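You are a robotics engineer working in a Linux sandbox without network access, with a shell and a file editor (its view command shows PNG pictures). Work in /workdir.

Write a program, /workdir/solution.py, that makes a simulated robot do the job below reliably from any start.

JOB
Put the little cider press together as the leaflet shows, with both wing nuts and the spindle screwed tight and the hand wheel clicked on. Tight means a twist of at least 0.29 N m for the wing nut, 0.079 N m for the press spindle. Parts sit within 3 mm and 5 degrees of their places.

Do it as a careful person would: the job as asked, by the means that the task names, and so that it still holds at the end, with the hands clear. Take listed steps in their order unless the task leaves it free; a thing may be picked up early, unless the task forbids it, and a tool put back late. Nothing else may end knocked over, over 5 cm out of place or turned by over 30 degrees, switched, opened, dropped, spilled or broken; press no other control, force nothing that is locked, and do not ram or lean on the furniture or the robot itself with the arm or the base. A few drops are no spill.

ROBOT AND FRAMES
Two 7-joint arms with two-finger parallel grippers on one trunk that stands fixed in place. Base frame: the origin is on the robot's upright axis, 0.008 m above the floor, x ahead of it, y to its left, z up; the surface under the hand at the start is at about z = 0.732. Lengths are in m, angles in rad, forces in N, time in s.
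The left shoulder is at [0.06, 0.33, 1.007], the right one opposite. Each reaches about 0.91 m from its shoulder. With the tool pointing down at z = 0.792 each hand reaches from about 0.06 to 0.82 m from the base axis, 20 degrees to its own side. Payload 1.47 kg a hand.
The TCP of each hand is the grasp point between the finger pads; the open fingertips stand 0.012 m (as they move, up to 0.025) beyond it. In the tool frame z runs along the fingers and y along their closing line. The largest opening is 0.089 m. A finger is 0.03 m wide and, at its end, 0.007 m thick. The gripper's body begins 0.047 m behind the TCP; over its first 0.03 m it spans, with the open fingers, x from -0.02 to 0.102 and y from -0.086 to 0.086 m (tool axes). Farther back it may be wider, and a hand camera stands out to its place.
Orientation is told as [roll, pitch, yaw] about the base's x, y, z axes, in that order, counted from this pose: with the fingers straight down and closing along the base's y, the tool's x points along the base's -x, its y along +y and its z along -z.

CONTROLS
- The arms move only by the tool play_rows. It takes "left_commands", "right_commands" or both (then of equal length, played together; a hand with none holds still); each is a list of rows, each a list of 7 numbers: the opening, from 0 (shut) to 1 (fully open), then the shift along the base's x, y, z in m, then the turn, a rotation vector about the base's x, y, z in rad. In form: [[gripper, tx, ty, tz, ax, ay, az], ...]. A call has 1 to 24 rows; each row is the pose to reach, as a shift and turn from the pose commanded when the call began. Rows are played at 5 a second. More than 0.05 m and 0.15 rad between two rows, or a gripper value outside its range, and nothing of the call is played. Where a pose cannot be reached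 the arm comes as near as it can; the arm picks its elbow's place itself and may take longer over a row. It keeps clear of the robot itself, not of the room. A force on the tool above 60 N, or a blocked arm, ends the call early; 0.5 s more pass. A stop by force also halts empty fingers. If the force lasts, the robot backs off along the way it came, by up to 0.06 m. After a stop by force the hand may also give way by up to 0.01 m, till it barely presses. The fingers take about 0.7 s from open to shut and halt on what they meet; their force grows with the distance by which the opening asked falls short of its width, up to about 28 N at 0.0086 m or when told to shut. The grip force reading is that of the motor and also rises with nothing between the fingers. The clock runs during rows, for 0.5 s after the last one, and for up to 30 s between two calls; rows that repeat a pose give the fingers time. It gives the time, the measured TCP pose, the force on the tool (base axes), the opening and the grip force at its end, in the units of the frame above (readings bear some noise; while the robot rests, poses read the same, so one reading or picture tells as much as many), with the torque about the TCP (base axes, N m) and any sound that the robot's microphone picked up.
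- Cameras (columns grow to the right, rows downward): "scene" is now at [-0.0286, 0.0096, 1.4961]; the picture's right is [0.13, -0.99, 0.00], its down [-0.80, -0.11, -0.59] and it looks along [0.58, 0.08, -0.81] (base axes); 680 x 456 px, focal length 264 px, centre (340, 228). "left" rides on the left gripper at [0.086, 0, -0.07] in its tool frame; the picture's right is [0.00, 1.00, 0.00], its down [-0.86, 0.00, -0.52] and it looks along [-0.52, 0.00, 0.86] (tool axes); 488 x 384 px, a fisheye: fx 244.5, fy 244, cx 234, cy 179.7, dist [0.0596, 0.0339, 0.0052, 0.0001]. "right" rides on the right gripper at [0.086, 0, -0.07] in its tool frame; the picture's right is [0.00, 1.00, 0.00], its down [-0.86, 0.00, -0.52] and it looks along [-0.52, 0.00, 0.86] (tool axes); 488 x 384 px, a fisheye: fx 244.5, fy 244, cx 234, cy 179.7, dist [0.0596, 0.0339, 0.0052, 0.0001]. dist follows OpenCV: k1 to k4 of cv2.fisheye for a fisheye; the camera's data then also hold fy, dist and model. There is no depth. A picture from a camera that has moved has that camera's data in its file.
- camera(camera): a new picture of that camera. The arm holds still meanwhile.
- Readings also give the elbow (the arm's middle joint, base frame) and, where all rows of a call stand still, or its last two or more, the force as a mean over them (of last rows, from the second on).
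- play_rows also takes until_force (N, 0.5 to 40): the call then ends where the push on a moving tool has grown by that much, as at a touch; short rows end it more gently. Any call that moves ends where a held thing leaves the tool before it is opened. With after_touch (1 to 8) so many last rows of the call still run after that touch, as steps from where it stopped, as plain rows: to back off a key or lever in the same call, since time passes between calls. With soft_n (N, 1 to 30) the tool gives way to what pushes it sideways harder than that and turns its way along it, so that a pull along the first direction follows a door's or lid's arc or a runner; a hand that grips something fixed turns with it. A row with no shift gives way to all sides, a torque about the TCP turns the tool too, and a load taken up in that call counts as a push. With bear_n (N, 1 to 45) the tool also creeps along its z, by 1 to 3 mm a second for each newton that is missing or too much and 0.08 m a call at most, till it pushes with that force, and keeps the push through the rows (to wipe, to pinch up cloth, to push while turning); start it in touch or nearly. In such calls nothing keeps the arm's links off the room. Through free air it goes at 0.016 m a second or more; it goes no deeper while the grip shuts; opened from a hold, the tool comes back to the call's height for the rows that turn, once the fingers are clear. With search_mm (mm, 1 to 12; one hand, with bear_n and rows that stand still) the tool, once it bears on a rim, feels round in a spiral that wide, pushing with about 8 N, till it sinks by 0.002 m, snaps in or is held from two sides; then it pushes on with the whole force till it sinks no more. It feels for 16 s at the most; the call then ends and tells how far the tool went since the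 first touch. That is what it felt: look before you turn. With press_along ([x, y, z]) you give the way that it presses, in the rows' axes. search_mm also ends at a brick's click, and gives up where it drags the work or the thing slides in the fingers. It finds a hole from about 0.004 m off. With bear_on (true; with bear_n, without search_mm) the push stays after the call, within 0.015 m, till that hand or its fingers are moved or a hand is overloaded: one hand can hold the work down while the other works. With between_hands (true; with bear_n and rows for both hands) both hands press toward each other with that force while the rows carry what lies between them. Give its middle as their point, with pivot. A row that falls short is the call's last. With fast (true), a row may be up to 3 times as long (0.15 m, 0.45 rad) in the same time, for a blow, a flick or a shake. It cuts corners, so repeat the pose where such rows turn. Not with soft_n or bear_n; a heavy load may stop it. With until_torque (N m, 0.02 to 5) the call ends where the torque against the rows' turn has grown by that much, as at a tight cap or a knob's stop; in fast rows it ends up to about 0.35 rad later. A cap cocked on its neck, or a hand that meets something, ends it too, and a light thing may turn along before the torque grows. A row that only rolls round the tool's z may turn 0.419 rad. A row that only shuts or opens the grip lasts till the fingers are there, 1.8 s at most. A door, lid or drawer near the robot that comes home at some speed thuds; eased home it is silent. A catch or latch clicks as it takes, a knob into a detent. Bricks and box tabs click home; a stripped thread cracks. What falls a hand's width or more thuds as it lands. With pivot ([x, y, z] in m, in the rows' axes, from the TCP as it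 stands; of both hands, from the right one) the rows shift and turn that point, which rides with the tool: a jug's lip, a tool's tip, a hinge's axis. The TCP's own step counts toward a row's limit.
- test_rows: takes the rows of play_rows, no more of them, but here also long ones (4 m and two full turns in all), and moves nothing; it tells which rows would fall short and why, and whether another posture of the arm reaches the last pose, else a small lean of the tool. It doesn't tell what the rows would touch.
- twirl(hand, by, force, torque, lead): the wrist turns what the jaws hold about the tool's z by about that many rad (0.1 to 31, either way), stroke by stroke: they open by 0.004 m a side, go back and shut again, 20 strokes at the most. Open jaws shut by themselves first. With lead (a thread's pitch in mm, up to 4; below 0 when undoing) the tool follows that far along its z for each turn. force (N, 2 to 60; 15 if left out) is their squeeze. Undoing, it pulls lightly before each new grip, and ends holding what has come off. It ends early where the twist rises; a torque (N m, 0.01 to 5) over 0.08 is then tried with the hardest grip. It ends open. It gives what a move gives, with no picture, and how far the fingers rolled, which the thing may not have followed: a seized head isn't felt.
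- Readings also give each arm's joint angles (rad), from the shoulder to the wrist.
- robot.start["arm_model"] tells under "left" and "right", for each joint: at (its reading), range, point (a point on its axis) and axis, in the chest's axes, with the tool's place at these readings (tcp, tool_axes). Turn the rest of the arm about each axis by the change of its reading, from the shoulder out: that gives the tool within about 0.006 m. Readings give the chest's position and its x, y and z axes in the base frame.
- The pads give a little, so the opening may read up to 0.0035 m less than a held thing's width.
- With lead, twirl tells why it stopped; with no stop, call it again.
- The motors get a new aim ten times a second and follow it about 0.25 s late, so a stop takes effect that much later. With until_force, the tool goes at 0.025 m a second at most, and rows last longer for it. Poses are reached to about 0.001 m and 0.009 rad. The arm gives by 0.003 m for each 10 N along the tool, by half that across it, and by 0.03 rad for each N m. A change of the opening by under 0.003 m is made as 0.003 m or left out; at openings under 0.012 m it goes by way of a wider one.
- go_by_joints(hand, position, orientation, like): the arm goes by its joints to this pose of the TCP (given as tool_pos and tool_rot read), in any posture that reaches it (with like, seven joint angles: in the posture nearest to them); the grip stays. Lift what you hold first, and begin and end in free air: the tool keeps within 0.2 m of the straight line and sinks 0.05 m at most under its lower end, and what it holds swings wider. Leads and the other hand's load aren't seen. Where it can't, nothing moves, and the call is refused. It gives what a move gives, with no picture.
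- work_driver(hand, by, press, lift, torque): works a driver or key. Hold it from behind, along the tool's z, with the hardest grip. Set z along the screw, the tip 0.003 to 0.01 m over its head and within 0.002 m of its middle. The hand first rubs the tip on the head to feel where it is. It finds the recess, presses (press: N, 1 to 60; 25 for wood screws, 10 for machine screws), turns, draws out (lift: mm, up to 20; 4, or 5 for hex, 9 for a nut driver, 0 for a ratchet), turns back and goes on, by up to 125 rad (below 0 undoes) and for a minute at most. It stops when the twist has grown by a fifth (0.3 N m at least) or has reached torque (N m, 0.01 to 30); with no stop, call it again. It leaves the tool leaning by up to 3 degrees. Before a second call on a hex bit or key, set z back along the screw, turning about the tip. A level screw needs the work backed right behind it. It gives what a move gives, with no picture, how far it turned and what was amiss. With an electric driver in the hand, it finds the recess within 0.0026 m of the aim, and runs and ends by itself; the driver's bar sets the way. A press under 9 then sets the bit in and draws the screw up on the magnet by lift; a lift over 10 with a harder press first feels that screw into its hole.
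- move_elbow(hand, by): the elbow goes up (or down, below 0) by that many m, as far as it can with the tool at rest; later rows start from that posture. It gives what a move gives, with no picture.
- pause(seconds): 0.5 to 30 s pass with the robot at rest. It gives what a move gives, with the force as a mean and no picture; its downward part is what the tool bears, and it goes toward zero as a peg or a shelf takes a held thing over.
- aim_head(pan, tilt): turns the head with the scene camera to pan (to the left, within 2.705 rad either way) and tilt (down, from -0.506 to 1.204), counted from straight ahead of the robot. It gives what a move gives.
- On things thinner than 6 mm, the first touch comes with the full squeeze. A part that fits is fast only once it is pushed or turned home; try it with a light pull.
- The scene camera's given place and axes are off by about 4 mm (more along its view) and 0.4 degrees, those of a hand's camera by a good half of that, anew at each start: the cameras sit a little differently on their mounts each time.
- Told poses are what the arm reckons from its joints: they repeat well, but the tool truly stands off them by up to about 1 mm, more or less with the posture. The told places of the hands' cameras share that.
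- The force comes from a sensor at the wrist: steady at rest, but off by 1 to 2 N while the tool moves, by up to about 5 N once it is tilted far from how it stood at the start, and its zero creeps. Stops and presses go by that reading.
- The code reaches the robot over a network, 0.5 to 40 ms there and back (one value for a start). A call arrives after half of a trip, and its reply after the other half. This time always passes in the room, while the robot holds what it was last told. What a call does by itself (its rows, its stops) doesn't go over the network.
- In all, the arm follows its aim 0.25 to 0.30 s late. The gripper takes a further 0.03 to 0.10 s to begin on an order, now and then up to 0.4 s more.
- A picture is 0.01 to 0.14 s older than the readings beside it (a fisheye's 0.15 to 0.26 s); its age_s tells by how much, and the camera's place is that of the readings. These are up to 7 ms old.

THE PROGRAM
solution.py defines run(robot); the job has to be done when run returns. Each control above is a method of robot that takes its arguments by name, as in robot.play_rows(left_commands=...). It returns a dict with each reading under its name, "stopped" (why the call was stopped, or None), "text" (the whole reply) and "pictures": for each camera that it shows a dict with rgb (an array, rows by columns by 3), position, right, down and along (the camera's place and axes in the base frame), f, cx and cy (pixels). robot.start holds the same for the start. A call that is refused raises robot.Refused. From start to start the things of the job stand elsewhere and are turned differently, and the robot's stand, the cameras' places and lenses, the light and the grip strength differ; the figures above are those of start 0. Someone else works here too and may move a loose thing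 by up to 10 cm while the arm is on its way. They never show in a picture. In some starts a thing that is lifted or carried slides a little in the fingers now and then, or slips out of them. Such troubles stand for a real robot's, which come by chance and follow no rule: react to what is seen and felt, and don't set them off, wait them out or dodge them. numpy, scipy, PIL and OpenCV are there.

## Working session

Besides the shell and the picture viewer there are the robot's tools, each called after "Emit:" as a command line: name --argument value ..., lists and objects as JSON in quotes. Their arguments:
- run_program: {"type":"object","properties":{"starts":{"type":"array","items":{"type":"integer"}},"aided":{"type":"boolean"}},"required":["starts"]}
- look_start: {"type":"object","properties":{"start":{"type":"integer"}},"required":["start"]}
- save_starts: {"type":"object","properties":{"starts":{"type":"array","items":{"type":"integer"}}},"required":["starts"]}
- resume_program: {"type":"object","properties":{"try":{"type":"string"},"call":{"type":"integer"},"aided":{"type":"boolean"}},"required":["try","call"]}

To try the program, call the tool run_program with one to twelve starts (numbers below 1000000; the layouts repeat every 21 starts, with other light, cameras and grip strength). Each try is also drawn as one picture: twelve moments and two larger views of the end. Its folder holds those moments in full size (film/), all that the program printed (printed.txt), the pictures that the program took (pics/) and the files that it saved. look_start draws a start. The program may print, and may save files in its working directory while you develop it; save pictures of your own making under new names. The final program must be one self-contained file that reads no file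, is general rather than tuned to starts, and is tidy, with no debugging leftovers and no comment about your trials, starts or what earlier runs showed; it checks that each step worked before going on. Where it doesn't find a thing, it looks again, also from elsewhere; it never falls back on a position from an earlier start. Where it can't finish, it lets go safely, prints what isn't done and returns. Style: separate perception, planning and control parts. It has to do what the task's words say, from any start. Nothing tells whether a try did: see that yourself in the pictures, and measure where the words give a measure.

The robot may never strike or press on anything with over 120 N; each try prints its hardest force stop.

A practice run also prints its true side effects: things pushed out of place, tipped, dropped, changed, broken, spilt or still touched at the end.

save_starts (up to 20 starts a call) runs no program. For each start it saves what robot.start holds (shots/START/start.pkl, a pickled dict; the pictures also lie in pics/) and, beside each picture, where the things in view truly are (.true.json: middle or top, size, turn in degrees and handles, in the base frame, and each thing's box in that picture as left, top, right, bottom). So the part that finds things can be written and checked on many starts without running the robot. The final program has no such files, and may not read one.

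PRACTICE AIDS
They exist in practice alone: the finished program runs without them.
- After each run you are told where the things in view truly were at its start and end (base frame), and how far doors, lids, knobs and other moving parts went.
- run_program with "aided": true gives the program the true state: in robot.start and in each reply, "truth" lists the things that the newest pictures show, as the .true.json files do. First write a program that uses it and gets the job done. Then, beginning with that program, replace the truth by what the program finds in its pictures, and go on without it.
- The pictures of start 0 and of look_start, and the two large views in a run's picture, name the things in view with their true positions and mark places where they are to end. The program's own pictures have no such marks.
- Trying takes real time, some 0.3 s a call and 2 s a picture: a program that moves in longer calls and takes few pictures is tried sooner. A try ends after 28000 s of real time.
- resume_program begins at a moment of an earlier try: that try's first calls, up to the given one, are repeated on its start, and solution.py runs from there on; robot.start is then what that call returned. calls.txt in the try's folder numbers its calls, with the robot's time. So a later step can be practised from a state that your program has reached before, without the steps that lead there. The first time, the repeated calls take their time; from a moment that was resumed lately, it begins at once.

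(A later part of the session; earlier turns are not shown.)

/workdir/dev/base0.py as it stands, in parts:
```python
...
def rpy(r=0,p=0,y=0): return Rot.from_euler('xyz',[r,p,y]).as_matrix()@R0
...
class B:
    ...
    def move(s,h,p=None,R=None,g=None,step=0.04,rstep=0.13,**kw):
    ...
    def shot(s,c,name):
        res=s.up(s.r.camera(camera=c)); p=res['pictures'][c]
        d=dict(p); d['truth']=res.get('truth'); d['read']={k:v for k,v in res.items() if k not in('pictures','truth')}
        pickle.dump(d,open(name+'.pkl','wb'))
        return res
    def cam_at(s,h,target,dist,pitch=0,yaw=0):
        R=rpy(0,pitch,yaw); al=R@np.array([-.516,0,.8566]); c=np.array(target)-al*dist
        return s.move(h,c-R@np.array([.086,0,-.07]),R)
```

Emit:
run_program --starts '[0]' --aided true

```text
start 0: the program ran to its end; ended at 15 s after 11 calls; force stops 0; side effects: none; picture: runs/003_start0/film.png
truly, at the start (base frame, m): press pan middle [0.57, 0.1, 0.838], turned -85.0 degrees; oak stave middle [0.651, 0.557, 0.792], turned -95.0 degrees; oak stave middle [0.707, 0.552, 0.792], turned -95.0 degrees; oak stave middle [0.647, 0.515, 0.792], turned -95.0 degrees; oak stave middle [0.703, 0.51, 0.792], turned -95.0 degrees; oak stave middle [0.644, 0.473, 0.792], turned -95.0 degrees; oak stave middle [0.699, 0.468, 0.792], turned -95.0 degrees; oak stave middle [0.64, 0.432, 0.792], turned -95.0 degrees; oak stave middle [0.696, 0.426, 0.792], turned -95.0 degrees; oak stave middle [0.636, 0.39, 0.792], turned -95.0 degrees; oak stave middle [0.692, 0.385, 0.792], turned -95.0 degrees; oak stave middle [0.632, 0.348, 0.792], turned -95.0 degrees; oak stave middle [0.688, 0.343, 0.792], turned -95.0 degrees; drain plate middle [0.441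, 0.566, 0.742], turned 25.0 degrees; basket hoop middle [0.328, 0.343, 0.742], turned 34.0 degrees; press ram middle [0.634, -0.101, 0.791], turned -87.0 degrees
truly, at the end (base frame, m): press pan middle [0.57, 0.1, 0.838], turned -85.0 degrees; oak stave middle [0.651, 0.557, 0.792], turned -95.0 degrees; oak stave middle [0.707, 0.552, 0.792], turned -95.0 degrees; oak stave middle [0.647, 0.515, 0.792], turned -95.0 degrees; oak stave middle [0.703, 0.51, 0.792], turned -95.0 degrees; oak stave middle [0.644, 0.473, 0.792], turned -95.0 degrees; oak stave middle [0.699, 0.468, 0.792], turned -95.0 degrees; oak stave middle [0.64, 0.432, 0.792], turned -95.0 degrees; oak stave middle [0.696, 0.426, 0.792], turned -95.0 degrees; oak stave middle [0.636, 0.39, 0.792], turned -95.0 degrees; oak stave middle [0.692, 0.385, 0.792], turned -95.0 degrees; oak stave middle [0.632, 0.348, 0.792], turned -95.0 degrees; oak stave middle [0.688, 0.343, 0.792], turned -95.0 degrees; drain plate middle [0.441, 0.566, 0.742], turned 25.0 degrees; basket hoop middle [0.328, 0.343, 0.742], turned 34.0 degrees; press ram middle [0.634, -0.101, 0.791], turned -87.0 degrees
et hoop', 'centre': [0.328, 0.343, 0.742], 'size': [0.153, 0.153, 0.02], 'yaw': 34.0, 'tilt': 0, 'foot_top_z': [0.732, 0.753]}, {'name': 'press ram', 'centre': [0.634, -0.101, 0.791], 'size': [0.107, 0.107, 0.118], 'yaw': -87.0, 'tilt': 0, 'foot_top_z': [0.732, 0.85]}]
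[{'name': 'press pan', 'centre': [0.57, 0.1, 0.838], 'size': [0.25, 0.273, 0.212], 'yaw': -85.0, 'tilt': 0, 'foot_top_z': [0.732, 0.944]}, {'name': 'oak stave', 'centre': [0.651, 0.557, 0.792], 'size': [0.01, 0.026, 0.1], 'yaw': -95.0, 'tilt': 0, 'foot_top_z': [0.742, 0.842]}, {'name': 'oak stave', 'centre': [0.707, 0.552, 0.792], 'size': [0.01, 0.026, 0.1], 'yaw': -95.0, 'tilt': 0, 'foot_top_z': [0.742, 0.842]}, {'name': 'oak stave', 'centre': [0.647, 0.515, 0.792], 'size': [0.01, 0.026, 0.1], 'yaw': -95.0, 'tilt': 0, 'foot_top_z': [0.742, 0.842]}, {'name': 'oak stave', 'centre': [0.703, 0.51, 0.792], 'size': [0.01, 0.026, 0.1], 'yaw': -95.0, 'tilt': 0, 'foot_top_z': [0.742, 0.842]}, {'name': 'oak stave', 'centre': [0.644, 0.473, 0.792], 'size': [0.01, 0.026, 0.1], 'yaw': -95.0, 'tilt': 0, 'foot_top_z': [0.742, 0.842]}, {'name': 'oak stave', 'centre': [0.699, 0.468, 0.792], 'size': [0.01, 0.026, 0.1], 'yaw': -95.0, 'tilt': 0, 'foot_top_z': [0.742, 0.842]}, {'name': 'oak stave', 'centre': [0.64, 0.432, 0.792], 'size': [0.01, 0.026, 0.1], 'yaw': -95.0, 'tilt': 0, 'foot_top_z': [0.742, 0.842]}, {'name': 'oak stave', 'centre': [0.696, 0.426, 0.792], 'size': [0.01, 0.026, 0.1], 'yaw': -95.0, 'tilt': 0, 'foot_top_z': [0.742, 0.842]}, {'name': 'oak stave', 'centre': [0.636, 0.39, 0.792], 'size': [0.01, 0.026, 0.1], 'yaw': -95.0, 'tilt': 0, 'foot_top_z': [0.742, 0.842]}, {'name': 'oak stave', 'centre': [0.692, 0.385, 0.792], 'size': [0.01, 0.026, 0.1], 'yaw': -95.0, 'tilt': 0, 'foot_top_z': [0.742, 0.842]}, {'name': 'oak stave', 'centre': [0.632, 0.348, 0.792], 'size': [0.01, 0.026, 0.1], 'yaw': -95.0, 'tilt': 0, 'foot_top_z': [0.742, 0.842]}, {'name': 'oak stave', 'centre': [0.688, 0.343, 0.792], 'size': [0.01, 0.026, 0.1], 'yaw': -95.0, 'tilt': 0, 'foot_top_z': [0.742, 0.842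]}, {'name': 'drain plate', 'centre': [0.441, 0.566, 0.742], 'size': [0.107, 0.107, 0.02], 'yaw': 25.0, 'tilt': 0, 'foot_top_z': [0.732, 0.752]}, {'name': 'basket hoop', 'centre': [0.328, 0.343, 0.742], 'size': [0.153, 0.153, 0.02], 'yaw': 34.0, 'tilt': 0, 'foot_top_z': [0.732, 0.753]}, {'name': 'press ram', 'centre': [0.634, -0.101, 0.791], 'size': [0.107, 0.107, 0.118], 'yaw': -87.0, 'tilt': 0, 'foot_top_z': [0.732, 0.85]}]
```

```bash
cd /workdir; ls -R runs/003_start0 | head -50; cut -c1-300 runs/003_start0/printed.txt; cat runs/003_start0/calls.txt | cut -c1-200
```

```text
runs/003_start0:
calls.txt
film
film.png
leaf0.pkl
parts0.pkl
parts1.pkl
parts2.pkl
pics
printed.txt
scene1.pkl
solution.py

runs/003_start0/film:
00_0s.png
01_0s.png
02_7s.png
03_7s.png
04_7s.png
05_15s.png
06_15s.png
07_15s.png
08_15s.png
09_15s.png
10_15s.png
11_15s.png

runs/003_start0/pics:
000_left.json
000_left.png
000_right.json
000_right.png
000_scene.json
000_scene.png
003_right.json
003_right.png
006_right.json
006_right.png
008_right.json
008_right.png
010_right.json
010_right.png
013_scene.json
013_scene.png
/workdir/runs/003_start0 ['.link', 'solution.py', 'printed.txt', 'pics']
dict_keys(['stopped', 'text', 'time', 'left_tool_pos', 'left_tool_rot', 'left_wrist_force', 'left_torque', 'left_grip_width', 'left_grip_force', 'left_joint angles', 'left_elbow', 'right_tool_pos', 'right_tool_rot', 'right_wrist_force', 'right_torque', 'right_grip_width', 'right_grip_force', 'right_
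[{'name': 'press pan', 'centre': [0.57, 0.1, 0.838], 'size': [0.25, 0.273, 0.212], 'yaw': -85.0, 'tilt': 0, 'foot_top_z': [0.732, 0.944]}, {'name': 'oak stave', 'centre': [0.651, 0.557, 0.792], 'size': [0.01, 0.026, 0.1], 'yaw': -95.0, 'tilt': 0, 'foot_top_z': [0.742, 0.842]}, {'name': 'oak stave', 
time: 1.2
left_tool_pos: [0.2912, 0.6576, 1.0533]
left_tool_rot: [0.0, 0.0, 0.0]
left_wrist_force: [-0.1, 0.2, -0.2]
left_torque: [-0.02, -0.01, -0.01]
left_grip_width: 0.0888
left_grip_force: 0.1
left_joint angles: [-1.072, -0.267, 0.101, 2.068, 0.026, 1.34, 2.161]
left_elbow: [0.0521, 0.3039, 1.3031]
right_tool_pos: [0.4501, -0.0699, 1.0999]
right_tool_rot: [0.0, 0.0, 0.0]
right_wrist_force: [0.0, -0.1, -0.3]
right_torque: [0.04, 0.0, -0.01]
right_grip_width: 0.0888
right_grip_force: 0.1
right_joint angles: [0.48, -0.028, 0.106, 1.691, 0.003, 1.478, -2.555]
right_elbow: [0.096, -0.305, 1.301]
right joints allow a turn about the tool's z of: [5.585, -0.349]
chest position: [0.0002, 0.0001, 1.0071]
chest axes: [[1.0, 0.0, -0.0001], [0.0, 1.0, -0.0001], [0.0001, 0.0001, 1.0]]
head pan, tilt: [0.131, 0.939]
dict_keys(['stopped', 'text', 'time', 'left_tool_pos', 'left_tool_rot', 'left_wrist_force', 'left_torque', 'left_grip_width', 'left_grip_force', 'left_joint angles', 'left_elbow', 'right_tool_pos', 'right_tool_rot', 'right_wrist_force', 'right_torque', 'right_grip_width', 'right_grip_force', 'right_
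time: 3.5
left_tool_pos: [0.291, 0.6576, 1.0534]
left_tool_rot: [0.0, 0.0, 0.002]
left_wrist_force: [0.0, -0.2, -0.5]
left_torque: [0.03, 0.01, 0.0]
left_grip_width: 0.0888
left_grip_force: 0.1
left_joint angles: [-1.072, -0.267, 0.101, 2.068, 0.026, 1.34, 2.161]
left_elbow: [0.0521, 0.3039, 1.3031]
right_tool_pos: [0.6343, 0.0873, 1.0738]
right_tool_rot: [0.003, -0.278, 0.0]
right_wrist_force: [-0.4, 0.5, 0.1]
right_torque: [-0.07, -0.06, -0.02]
right_grip_width: 0.0888
right_grip_force: 0.0
right_joint angles: [0.679, 0.955, 0.051, 0.361, -0.218, 1.607, -2.47]
right_elbow: [0.268, -0.1591, 1.1329]
right hand out of reach, approached as far as the arm can: row 7 (row 7: the arm is stretched; short by 0.02 m and 0.017 rad)
right joints allow a turn about the tool's z of: [5.585, -0.524]
chest position: [0.0001, 0.0001, 1.0071]
chest axes: [[1.0, 0.0, 0.0], [0.0, 1.0, 0.0], [0.0, 0.0, 1.0]]
head pan, tilt: [0.131, 0.939]
taken
[{'name': 'press pan', 'centre': [0.57, 0.1, 0.838], 'size': [0.25, 0.273, 0.212], 'yaw': -85.0, 'tilt': 0, 'foot_top_z': [0.732, 0.944]}, {'name': 'oak stave', 'centre': [0.651, 0.557, 0.792], 'size': [0.01, 0.026, 0.1], 'yaw': -95.0, 'tilt': 0, 'foot_top_z': [0.742, 0.842]}, {'name': 'oak stave', 
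['press pan', 'oak stave', 'oak stave', 'oak stave', 'oak stave', 'oak stave', 'oak stave', 'oak stave', 'oak stave', 'oak stave', 'oak stave', 'oak stave', 'oak stave', 'drain plate', 'basket hoop', 'press ram']
[{'name': 'press pan', 'centre': [0.57, 0.1, 0.838], 'size': [0.25, 0.273, 0.212], 'yaw': -85.0, 'tilt': 0, 'foot_top_z': [0.732, 0.944]}, {'name': 'oak stave', 'centre': [0.651, 0.557, 0.792], 'size': [0.01, 0.026, 0.1], 'yaw': -95.0, 'tilt': 0, 'foot_top_z': [0.742, 0.842]}, {'name': 'oak stave', 
[{'name': 'press pan', 'centre': [0.57, 0.1, 0.838], 'size': [0.25, 0.273, 0.212], 'yaw': -85.0, 'tilt': 0, 'foot_top_z': [0.732, 0.944]}, {'name': 'oak stave', 'centre': [0.651, 0.557, 0.792], 'size': [0.01, 0.026, 0.1], 'yaw': -95.0, 'tilt': 0, 'foot_top_z': [0.742, 0.842]}, {'name': 'oak stave', 
[{'name': 'press pan', 'centre': [0.57, 0.1, 0.838], 'size': [0.25, 0.273, 0.212], 'yaw': -85.0, 'tilt': 0, 'foot_top_z': [0.732, 0.944]}, {'name': 'oak stave', 'centre': [0.651, 0.557, 0.792], 'size': [0.01, 0.026, 0.1], 'yaw': -95.0, 'tilt': 0, 'foot_top_z': [0.742, 0.842]}, {'name': 'oak stave', 
1 1.2 s play_rows
2 3.5 s play_rows
3 3.5 s camera
4 7.2 s play_rows
5 7.2 s camera
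6 9.5 s play_rows
7 9.6 s camera
8 11.1 s play_rows
9 11.1 s camera
10 14.6 s play_rows
11 14.6 s camera
```

View /workdir/runs/003_start0/film.png

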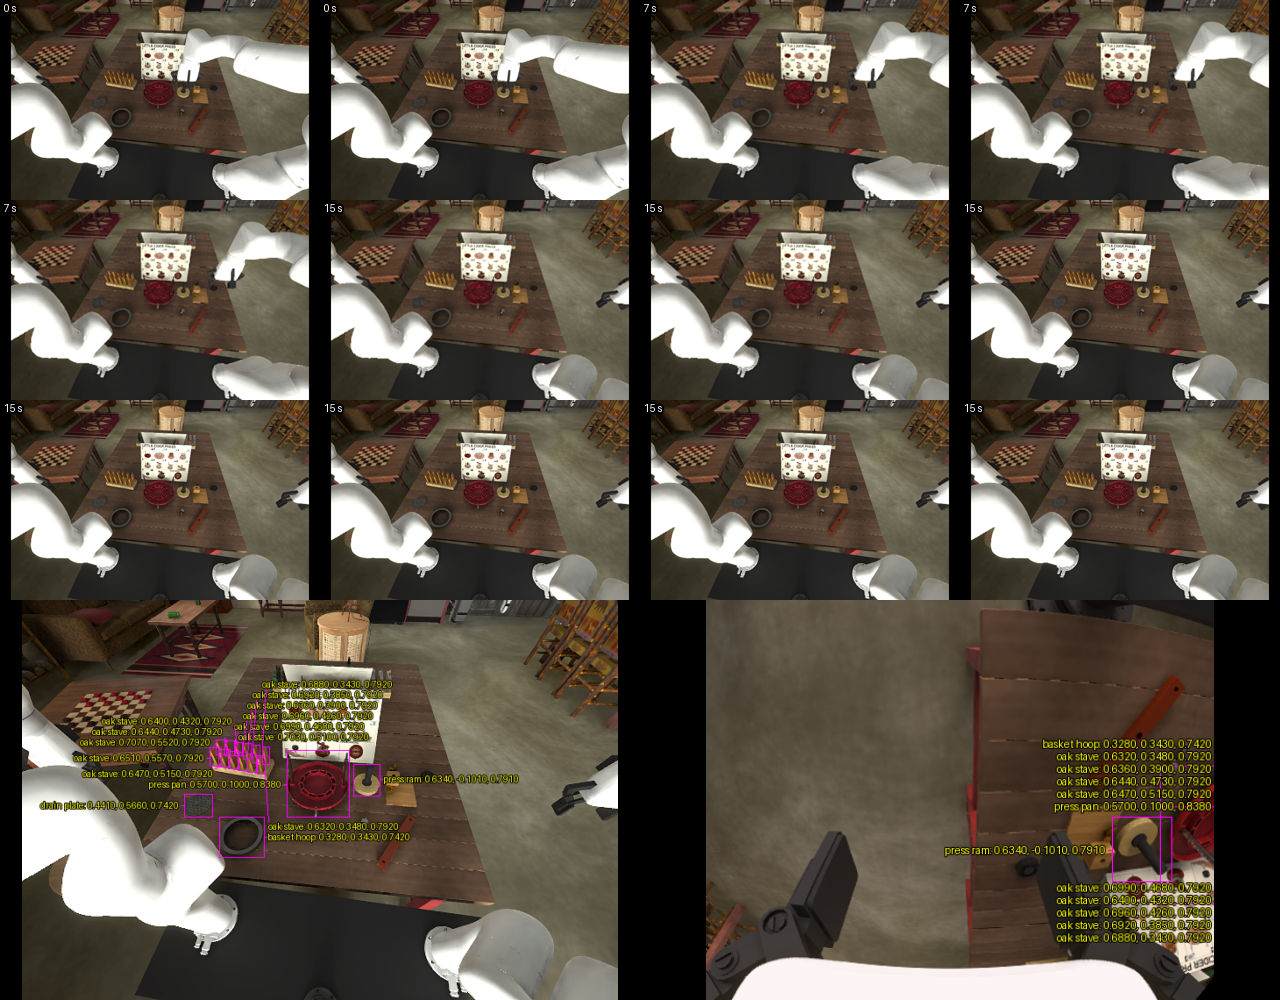

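```bash
cd /workdir; cat > dev/show.py <<'EOF'
import sys,pickle,cv2,numpy as np
def load(f):
    if f.endswith('.pkl'): return pickle.load(open(f,'rb'))['rgb'][:,:,::-1].copy()
    return cv2.imread(f)
if __name__=='__main__':
    out=sys.argv[1]; sc=float(sys.argv[2]); cols=int(sys.argv[3]); ims=[]
    for f in sys.argv[4:]:
        crop=None
        if ':' in f: f,c=f.split(':'); crop=[int(x) for x in c.split(',')]
        im=load(f)
        if crop: im=im[crop[1]:crop[3],crop[0]:crop[2]]
        im=cv2.resize(im,None,fx=sc,fy=sc,interpolation=cv2.INTER_CUBIC)
        import os
        if os.environ.get('ROT'): im=im[::-1,::-1].copy()
        if os.environ.get('GAM'): im=(255*(im/255.)**float(os.environ['GAM'])).astype(np.uint8)
        cv2.putText(im,f.split('/')[-1][:-4],(3,14),0,.5,(0,255,255),1); ims.append(im)
    H=max(i.shape[0] for i in ims); W=max(i.shape[1] for i in ims)
    ims=[cv2.copyMakeBorder(i,0,H-i.shape[0],0,W-i.shape[1],0) for i in ims]
    while len(ims)%cols: ims.append(ims[0]*0)
    cv2.imwrite(out,np.vstack([np.hstack(ims[i:i+cols]) for i in range(0,len(ims),cols)]))
EOF
ROT=1 python3 dev/show.py tmp/a.png 1.8 2 runs/003_start0/{leaf0,parts0,parts1,parts2}.pkl
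```

```text
(no output)
```

View /workdir/tmp/a.png

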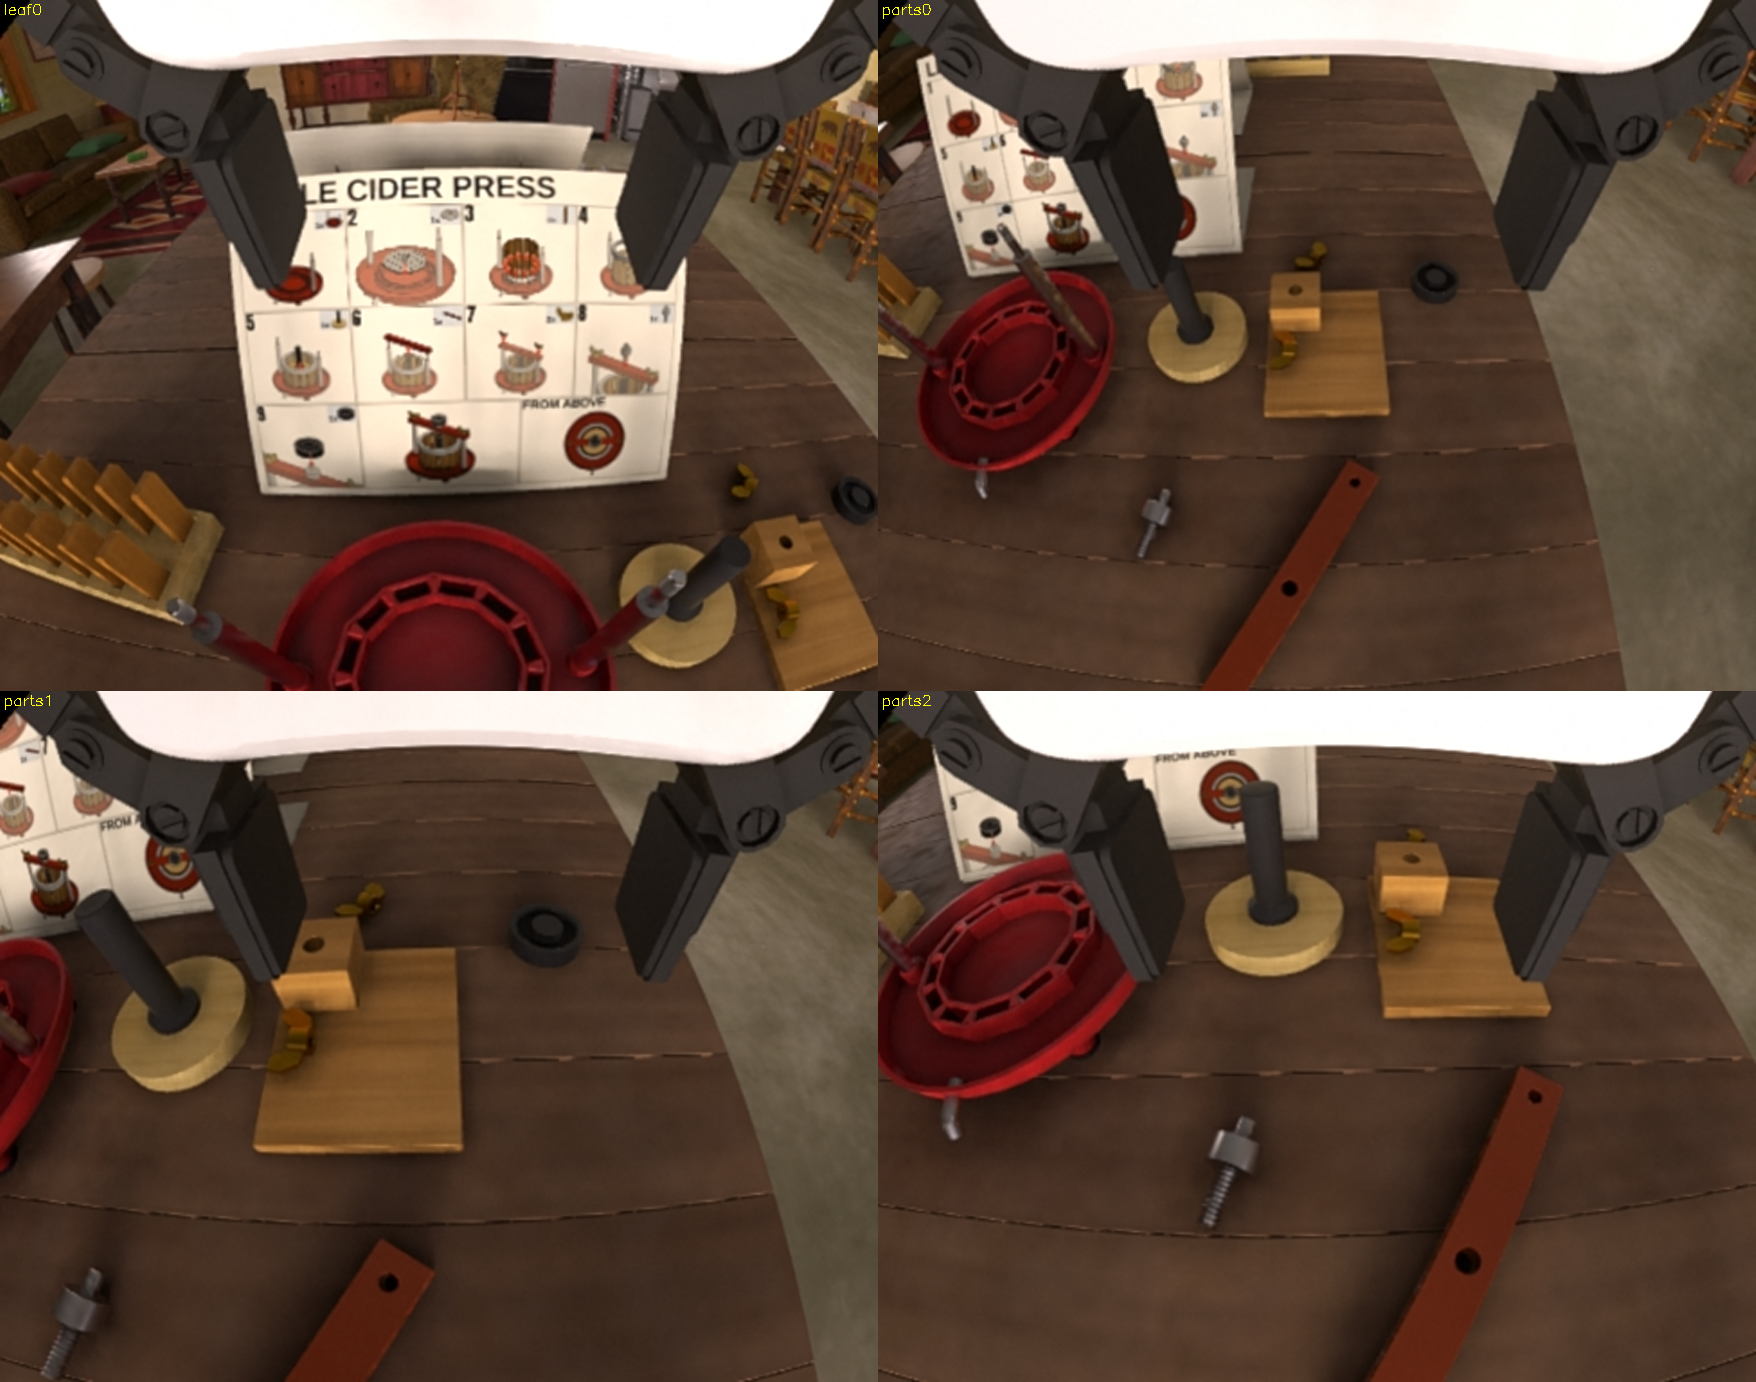

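```bash
cd /workdir; cat > dev/cam.py <<'EOF'
import numpy as np, pickle, cv2
class Cam:
    def __init__(s,d):
        if isinstance(d,str): d=pickle.load(open(d,'rb'))
        s.d=d; s.rgb=d['rgb']; s.p=np.array(d['position'],float)
        M=np.array([d['right'],d['down'],d['along']],float).T
        u,_,vt=np.linalg.svd(M); s.R=u@vt
        s.fx=d['f']; s.fy=d.get('fy',d['f']); s.cx=d['cx']; s.cy=d['cy']; s.k=d.get('dist') if d.get('model')=='fisheye' else None
    def proj(s,P):
        q=(np.asarray(P,float)-s.p)@s.R
        if s.k is None: a=q[...,:2]/q[...,2:]
        else:
            r=np.maximum(np.hypot(q[...,0],q[...,1]),1e-12); t=np.arctan2(r,q[...,2]); t2=t*t; k=s.k
            a=q[...,:2]*(t*(1+t2*(k[0]+t2*(k[1]+t2*(k[2]+t2*k[3]))))/r)[...,None]
        return a*[s.fx,s.fy]+[s.cx,s.cy]
    def ray(s,uv):
        a=(np.asarray(uv,float)-[s.cx,s.cy])/[s.fx,s.fy]
        if s.k is None: q=np.concatenate([a,np.ones_like(a[...,:1])],-1); q/=np.linalg.norm(q,axis=-1,keepdims=True)
        else:
            r=np.maximum(np.linalg.norm(a,axis=-1),1e-12); T=np.linspace(0,1.6,2000); t2=T*T; k=s.k
            t=np.interp(r,T*(1+t2*(k[0]+t2*(k[1]+t2*(k[2]+t2*k[3])))),T)
            q=np.concatenate([a*(np.sin(t)/r)[...,None],np.cos(t)[...,None]],-1)
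        return q@s.R.T
    def onz(s,uv,z):
        d=s.ray(uv); return s.p+d*((z-s.p[2])/d[...,2])[...,None]
    def plane(s,o,ex,ey,w,h,res):
        u,v=np.meshgrid((np.arange(int(w/res))+.5)*res-w/2,(np.arange(int(h/res))+.5)*res-h/2)
        uv=s.proj(np.array(o)+u[...,None]*np.array(ex)+v[...,None]*np.array(ey)).astype(np.float32)
        return cv2.remap(s.rgb,uv[...,0],uv[...,1],cv2.INTER_CUBIC)
    def look(s,P,w,res):
        "perspective-free crop facing the camera, up = world z"
        a=np.array(P)-s.p; a/=np.linalg.norm(a)
        ex=np.cross(a,[0,0,1.]); 
        if np.linalg.norm(ex)<0.05: ex=-s.R[:,0]-a*(a@-s.R[:,0])
        ex/=np.linalg.norm(ex); ey=np.cross(a,ex)
        return s.plane(P,ex,ey,w,w,res)
def tri(obs):
    A=np.zeros((3,3)); b=np.zeros(3)
    for c,uv in obs:
        d=c.ray(uv); M=np.eye(3)-np.outer(d,d); A+=M; b+=M@c.p
    return np.linalg.solve(A,b)
EOF
python3 -c "
import sys; sys.path.insert(0,'dev')
from cam import *
r='runs/003_start0/'
L,P0,P1,P2=[Cam(r+n+'.pkl') for n in ['leaf0','parts0','parts1','parts2']]
def u(x,y,c,rw): return np.array([487-(x-878*c)/1.8,383-(y-691*rw)/1.8])
print('leaf bl',L.onz(u(262,494,0,0),.732),'br',L.onz(u(665,478,0,0),.732))
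print('leaf bl',tri([(L,u(262,494,0,0)),(P0,u(968,275,1,0))]),'tr',tri([(L,u(575,300,0,0)),(P0,u(1147,100,1,0))]))
print('nutA',tri([(L,u(783,610,0,0)),(P0,u(1285,350,1,0)),(P1,u(297,1040,0,1)),(P2,u(1404,930,1,1))]))
print('nutB',tri([(L,u(743,484,0,0)),(P0,u(1310,258,1,0)),(P1,u(362,902,0,1))]))
print('wheel',tri([(L,u(858,495,0,0)),(P0,u(1435,277,1,0)),(P1,u(547,926,0,1))]))
print('hole',tri([(L,u(785,542,0,0)),(P0,u(1295,290,1,0)),(P1,u(314,944,0,1)),(P2,u(1411,858,1,1))]))
print('spindle',tri([(P0,u(1156,514,1,0)),(P1,u(80,1308,0,1)),(P2,u(1234,1152,1,1))]))
print('beam',tri([(P0,u(1290,588,1,0)),(P2,u(1467,1261,1,1))]),tri([(P0,u(1354,483,1,0)),(P2,u(1535,1097,1,1)),(P1,u(388,1282,0,1))]))
print('post',tri([(L,u(678,578,0,0)),(P0,u(1001,228,1,0))]))
"
```

```text
leaf bl [0.75020563 0.29013864 0.732     ] br [ 0.76778695 -0.1355689   0.732     ]
leaf bl [0.74696967 0.28642835 0.73874526] tr [ 0.86688177 -0.02361743  0.89418974]
nutA [ 0.60706694 -0.20107013  0.74974337]
nutB [ 0.74736771 -0.22178506  0.74119499]
wheel [ 0.71236201 -0.36778463  0.7469249 ]
hole [ 0.66125568 -0.20967973  0.77796942]
spindle [ 0.4373544  -0.09587945  0.74942062]
beam [ 0.38033173 -0.21473339  0.74847884] [ 0.47025659 -0.26751975  0.74847126]
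post [ 0.58824294 -0.00455314  0.94283179]
```

```bash
cd /workdir; cat dev/base0.py > solution.py; cat >> solution.py <<'EOF'
def run(robot):
    b=B(robot)
    def chk(r):
        for l in r['text'].split('\n'):
            if 'reach' in l or 'short' in l: print(l)
    def view(h,name,t,d,pitch,yaw):
        chk(b.cam_at(h,t,d,pitch,yaw)); b.move(h); b.shot(h,name)
    b.move('right',[0.5,-0.1,1.06])
    view('right','lf0',[0.86,-0.03,0.89],0.18,-0.55,0.1)
    view('right','lf1',[0.81,-0.03,0.82],0.18,-0.35,0.1)
    b.move('right',[0.5,-0.1,1.06],rpy())
    for i,(t,pitch,yaw) in enumerate([([0.437,-0.096,0.745],0.5,0),([0.437,-0.096,0.745],-0.1,-1.0),([0.437,-0.096,0.745],-0.1,-0.3)]):
        view('right','sp%d'%i,t,0.13,pitch,yaw)
    b.move('right',[0.5,-0.2,0.95],rpy())
    for i,(t,pitch,yaw) in enumerate([([0.607,-0.205,0.75],0.3,0),([0.607,-0.205,0.75],-0.1,0.3)]):
        view('right','na%d'%i,t,0.19,pitch,yaw)
    b.move('right',[0.6,-0.3,0.95],rpy())
    for i,(t,pitch,yaw) in enumerate([([0.712,-0.368,0.745],0.3,0),([0.712,-0.368,0.745],-0.1,0.0)]):
        view('right','wh%d'%i,t,0.14,pitch,yaw)
    b.move('right',[0.65,-0.3,0.95],rpy())
    view('right','nb0',[0.747,-0.222,0.742],0.2,0.1,0.4)
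    b.move('right',[0.45,-0.3,1.0],rpy())
    view('right','bm0',[0.38,-0.215,0.745],0.2,0.5,0.0)
    view('right','bm1',[0.38,-0.215,0.745],0.2,-0.2,-1.2)
    b.move('right',[0.4,-0.35,1.05],rpy())
    b.move('left',[0.5,0.3,1.06])
    view('left','lf2',[0.85,0.18,0.89],0.18,-0.55,-0.1)
    view('left','lf3',[0.80,0.18,0.82],0.18,-0.35,-0.1)
    b.move('left',[0.55,0.2,1.05],rpy())
    view('left','pan0',[0.57,0.1,0.77],0.28,0.3,0.0)
    view('left','pan1',[0.57,0.1,0.77],0.2,0.0,0.0)
    b.move('left',[0.5,0.1,1.0],rpy())
    view('left','pan2',[0.57,0.1,0.80],0.25,-0.6,0.0)
    b.move('left',[0.5,0.3,1.05],rpy())
    view('left','pan3',[0.57,0.1,0.80],0.3,-0.3,-1.2)
    b.move('left',[0.4,0.35,1.0],rpy())
    view('left','hoop0',[0.328,0.343,0.745],0.18,0.5,0.0)
    view('left','hoop1',[0.328,0.343,0.745],0.18,-0.3,0.0)
    b.move('left',[0.4,0.5,0.95],rpy())
    view('left','plate0',[0.441,0.566,0.74],0.15,0.5,0.0)
    view('left','plate1',[0.441,0.566,0.74],0.15,-0.3,0.0)
    b.move('left',[0.55,0.45,0.98],rpy())
    view('left','rack0',[0.67,0.45,0.83],0.2,0.2,0.0)
    view('left','rack1',[0.67,0.45,0.80],0.22,-0.4,0.0)
    b.move('left',[0.4,0.5,1.0],rpy())
EOF
```

```text
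(no output)
```

Emit:
run_program --starts '[0]' --aided true

```text
start 0: the program ran to its end; ended at 95 s after 87 calls; force stops 0; side effects: none; picture: runs/004_start0/film.png
truly, at the start (base frame, m): press pan middle [0.57, 0.1, 0.838], turned -85.0 degrees; oak stave middle [0.651, 0.557, 0.792], turned -95.0 degrees; oak stave middle [0.707, 0.552, 0.792], turned -95.0 degrees; oak stave middle [0.647, 0.515, 0.792], turned -95.0 degrees; oak stave middle [0.703, 0.51, 0.792], turned -95.0 degrees; oak stave middle [0.644, 0.473, 0.792], turned -95.0 degrees; oak stave middle [0.699, 0.468, 0.792], turned -95.0 degrees; oak stave middle [0.64, 0.432, 0.792], turned -95.0 degrees; oak stave middle [0.696, 0.426, 0.792], turned -95.0 degrees; oak stave middle [0.636, 0.39, 0.792], turned -95.0 degrees; oak stave middle [0.692, 0.385, 0.792], turned -95.0 degrees; oak stave middle [0.632, 0.348, 0.792], turned -95.0 degrees; oak stave middle [0.688, 0.343, 0.792], turned -95.0 degrees; drain plate middle [0.441, 0.566, 0.742], turned 25.0 degrees; basket hoop middle [0.328, 0.343, 0.742], turned 34.0 degrees; press ram middle [0.634, -0.101, 0.791], turned -87.0 degrees
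truly, at the end (base frame, m): press pan middle [0.57, 0.1, 0.838], turned -85.0 degrees; oak stave middle [0.651, 0.557, 0.792], turned -95.0 degrees; oak stave middle [0.707, 0.552, 0.792], turned -95.0 degrees; oak stave middle [0.647, 0.515, 0.792], turned -95.0 degrees; oak stave middle [0.703, 0.51, 0.792], turned -95.0 degrees; oak stave middle [0.644, 0.473, 0.792], turned -95.0 degrees; oak stave middle [0.699, 0.468, 0.792], turned -95.0 degrees; oak stave middle [0.64, 0.432, 0.792], turned -95.0 degrees; oak stave middle [0.696, 0.426, 0.792], turned -95.0 degrees; oak stave middle [0.636, 0.39, 0.792], turned -95.0 degrees; oak stave middle [0.692, 0.385, 0.792], turned -95.0 degrees; oak stave middle [0.632, 0.348, 0.792], turned -95.0 degrees; oak stave middle [0.688, 0.343, 0.792], turned -95.0 degrees; drain plate middle [0.441, 0.566, 0.742], turned 25.0 degrees; basket hoop middle [0.328, 0.343, 0.742], turned 34.0 degrees; press ram middle [0.634, -0.101, 0.791], turned -87.0 degrees
right hand out of reach, approached as far as the arm can: row 6 (row 6: joint 7 at its end (1 is at the shoulder); short by 0.036 m and 0.052 rad)
right hand out of reach, approached as far as the arm can: row 4 (row 4: joint 7 at its end (1 is at the shoulder); short by 0.008 m and 0.017 rad)
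left hand out of reach, approached as far as the arm can: row 5 (row 5: the arm would meet the robot's body; short by 0.004 m and 0.052 rad)
```

```bash
cd /workdir; ROT=1 python3 dev/show.py tmp/a.png 2 2 runs/004_start0/{lf2,lf0,lf3,lf1}.pkl:40,0,448,330
```

```text
(no output)
```

View /workdir/tmp/a.png

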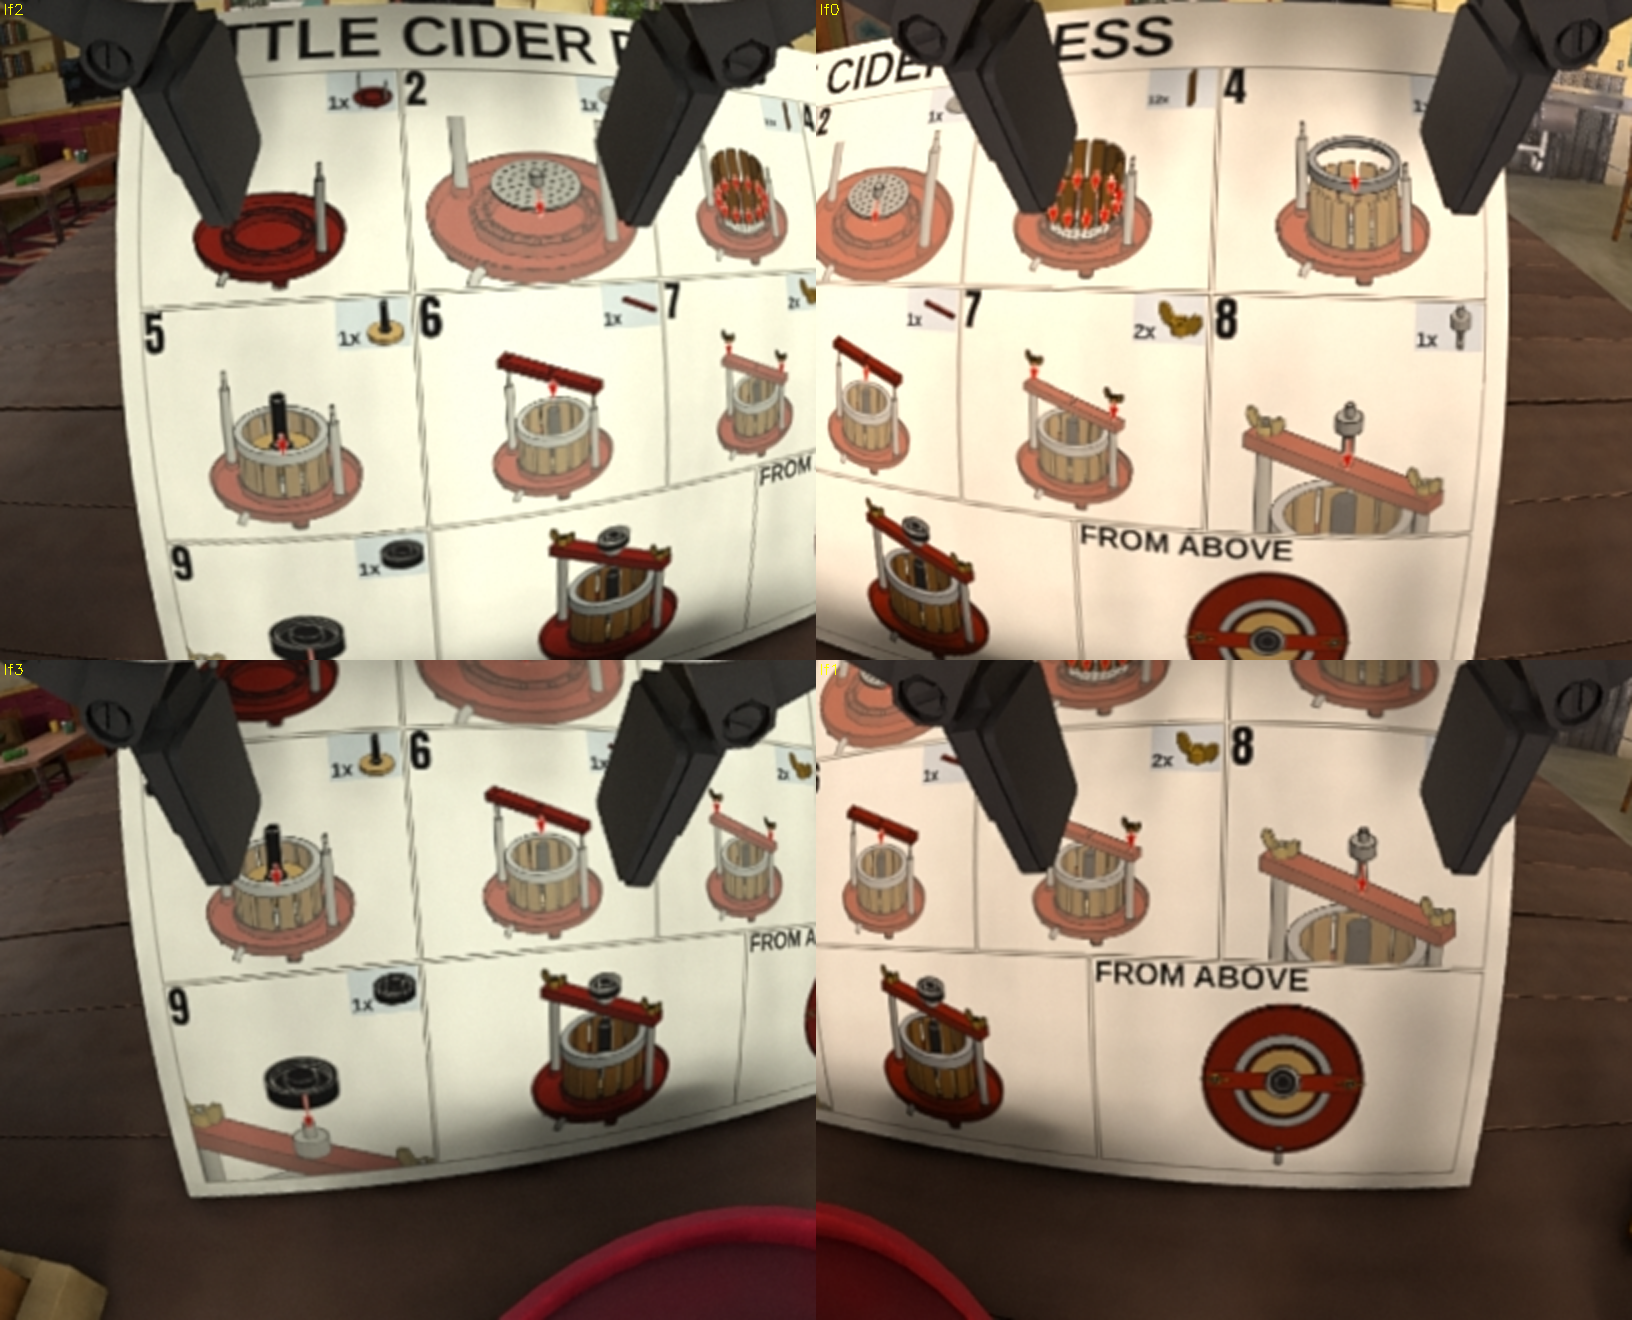

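```bash
cd /workdir; python3 -c "
import sys; sys.path.insert(0,'dev')
from cam import *
r='runs/004_start0/'
ims=[]
for n,P,w in [('sp0',[0.43,-0.094,0.745],.09),('sp1',[0.43,-0.094,0.745],.09),('sp2',[0.43,-0.094,0.745],.09),('bm1',[0.43,-0.094,0.745],.09),('na0',[.607,-.201,.75],.08),('na1',[.607,-.201,.75],.08),('nb0',[.607,-.201,.75],.08),('nb0',[.747,-.222,.742],.08),('wh0',[.712,-.368,.745],.08),('wh1',[.712,-.368,.745],.08),('wh0',[.747,-.222,.742],.08),('wh1',[.747,-.222,.742],.08)]:
    c=Cam(r+n+'.pkl'); im=c.look(P,w,w/380)[:380,:380,::-1]; im=cv2.resize(im,(380,380)); im=(255*(im/255.)**.65).astype(np.uint8); cv2.putText(im,n,(3,14),0,.5,(0,255,255),1); ims.append(im)
cv2.imwrite('tmp/a.png',np.vstack([np.hstack(ims[i:i+4]) for i in range(0,12,4)]))
"
ROT=1 GAM=0.7 python3 dev/show.py tmp/b.png 1.3 3 runs/004_start0/{pan0,pan1,pan2,pan3,hoop0,hoop1,plate1,rack0,rack1}.pkl:0,0,488,330
```

```text
(no output)
```

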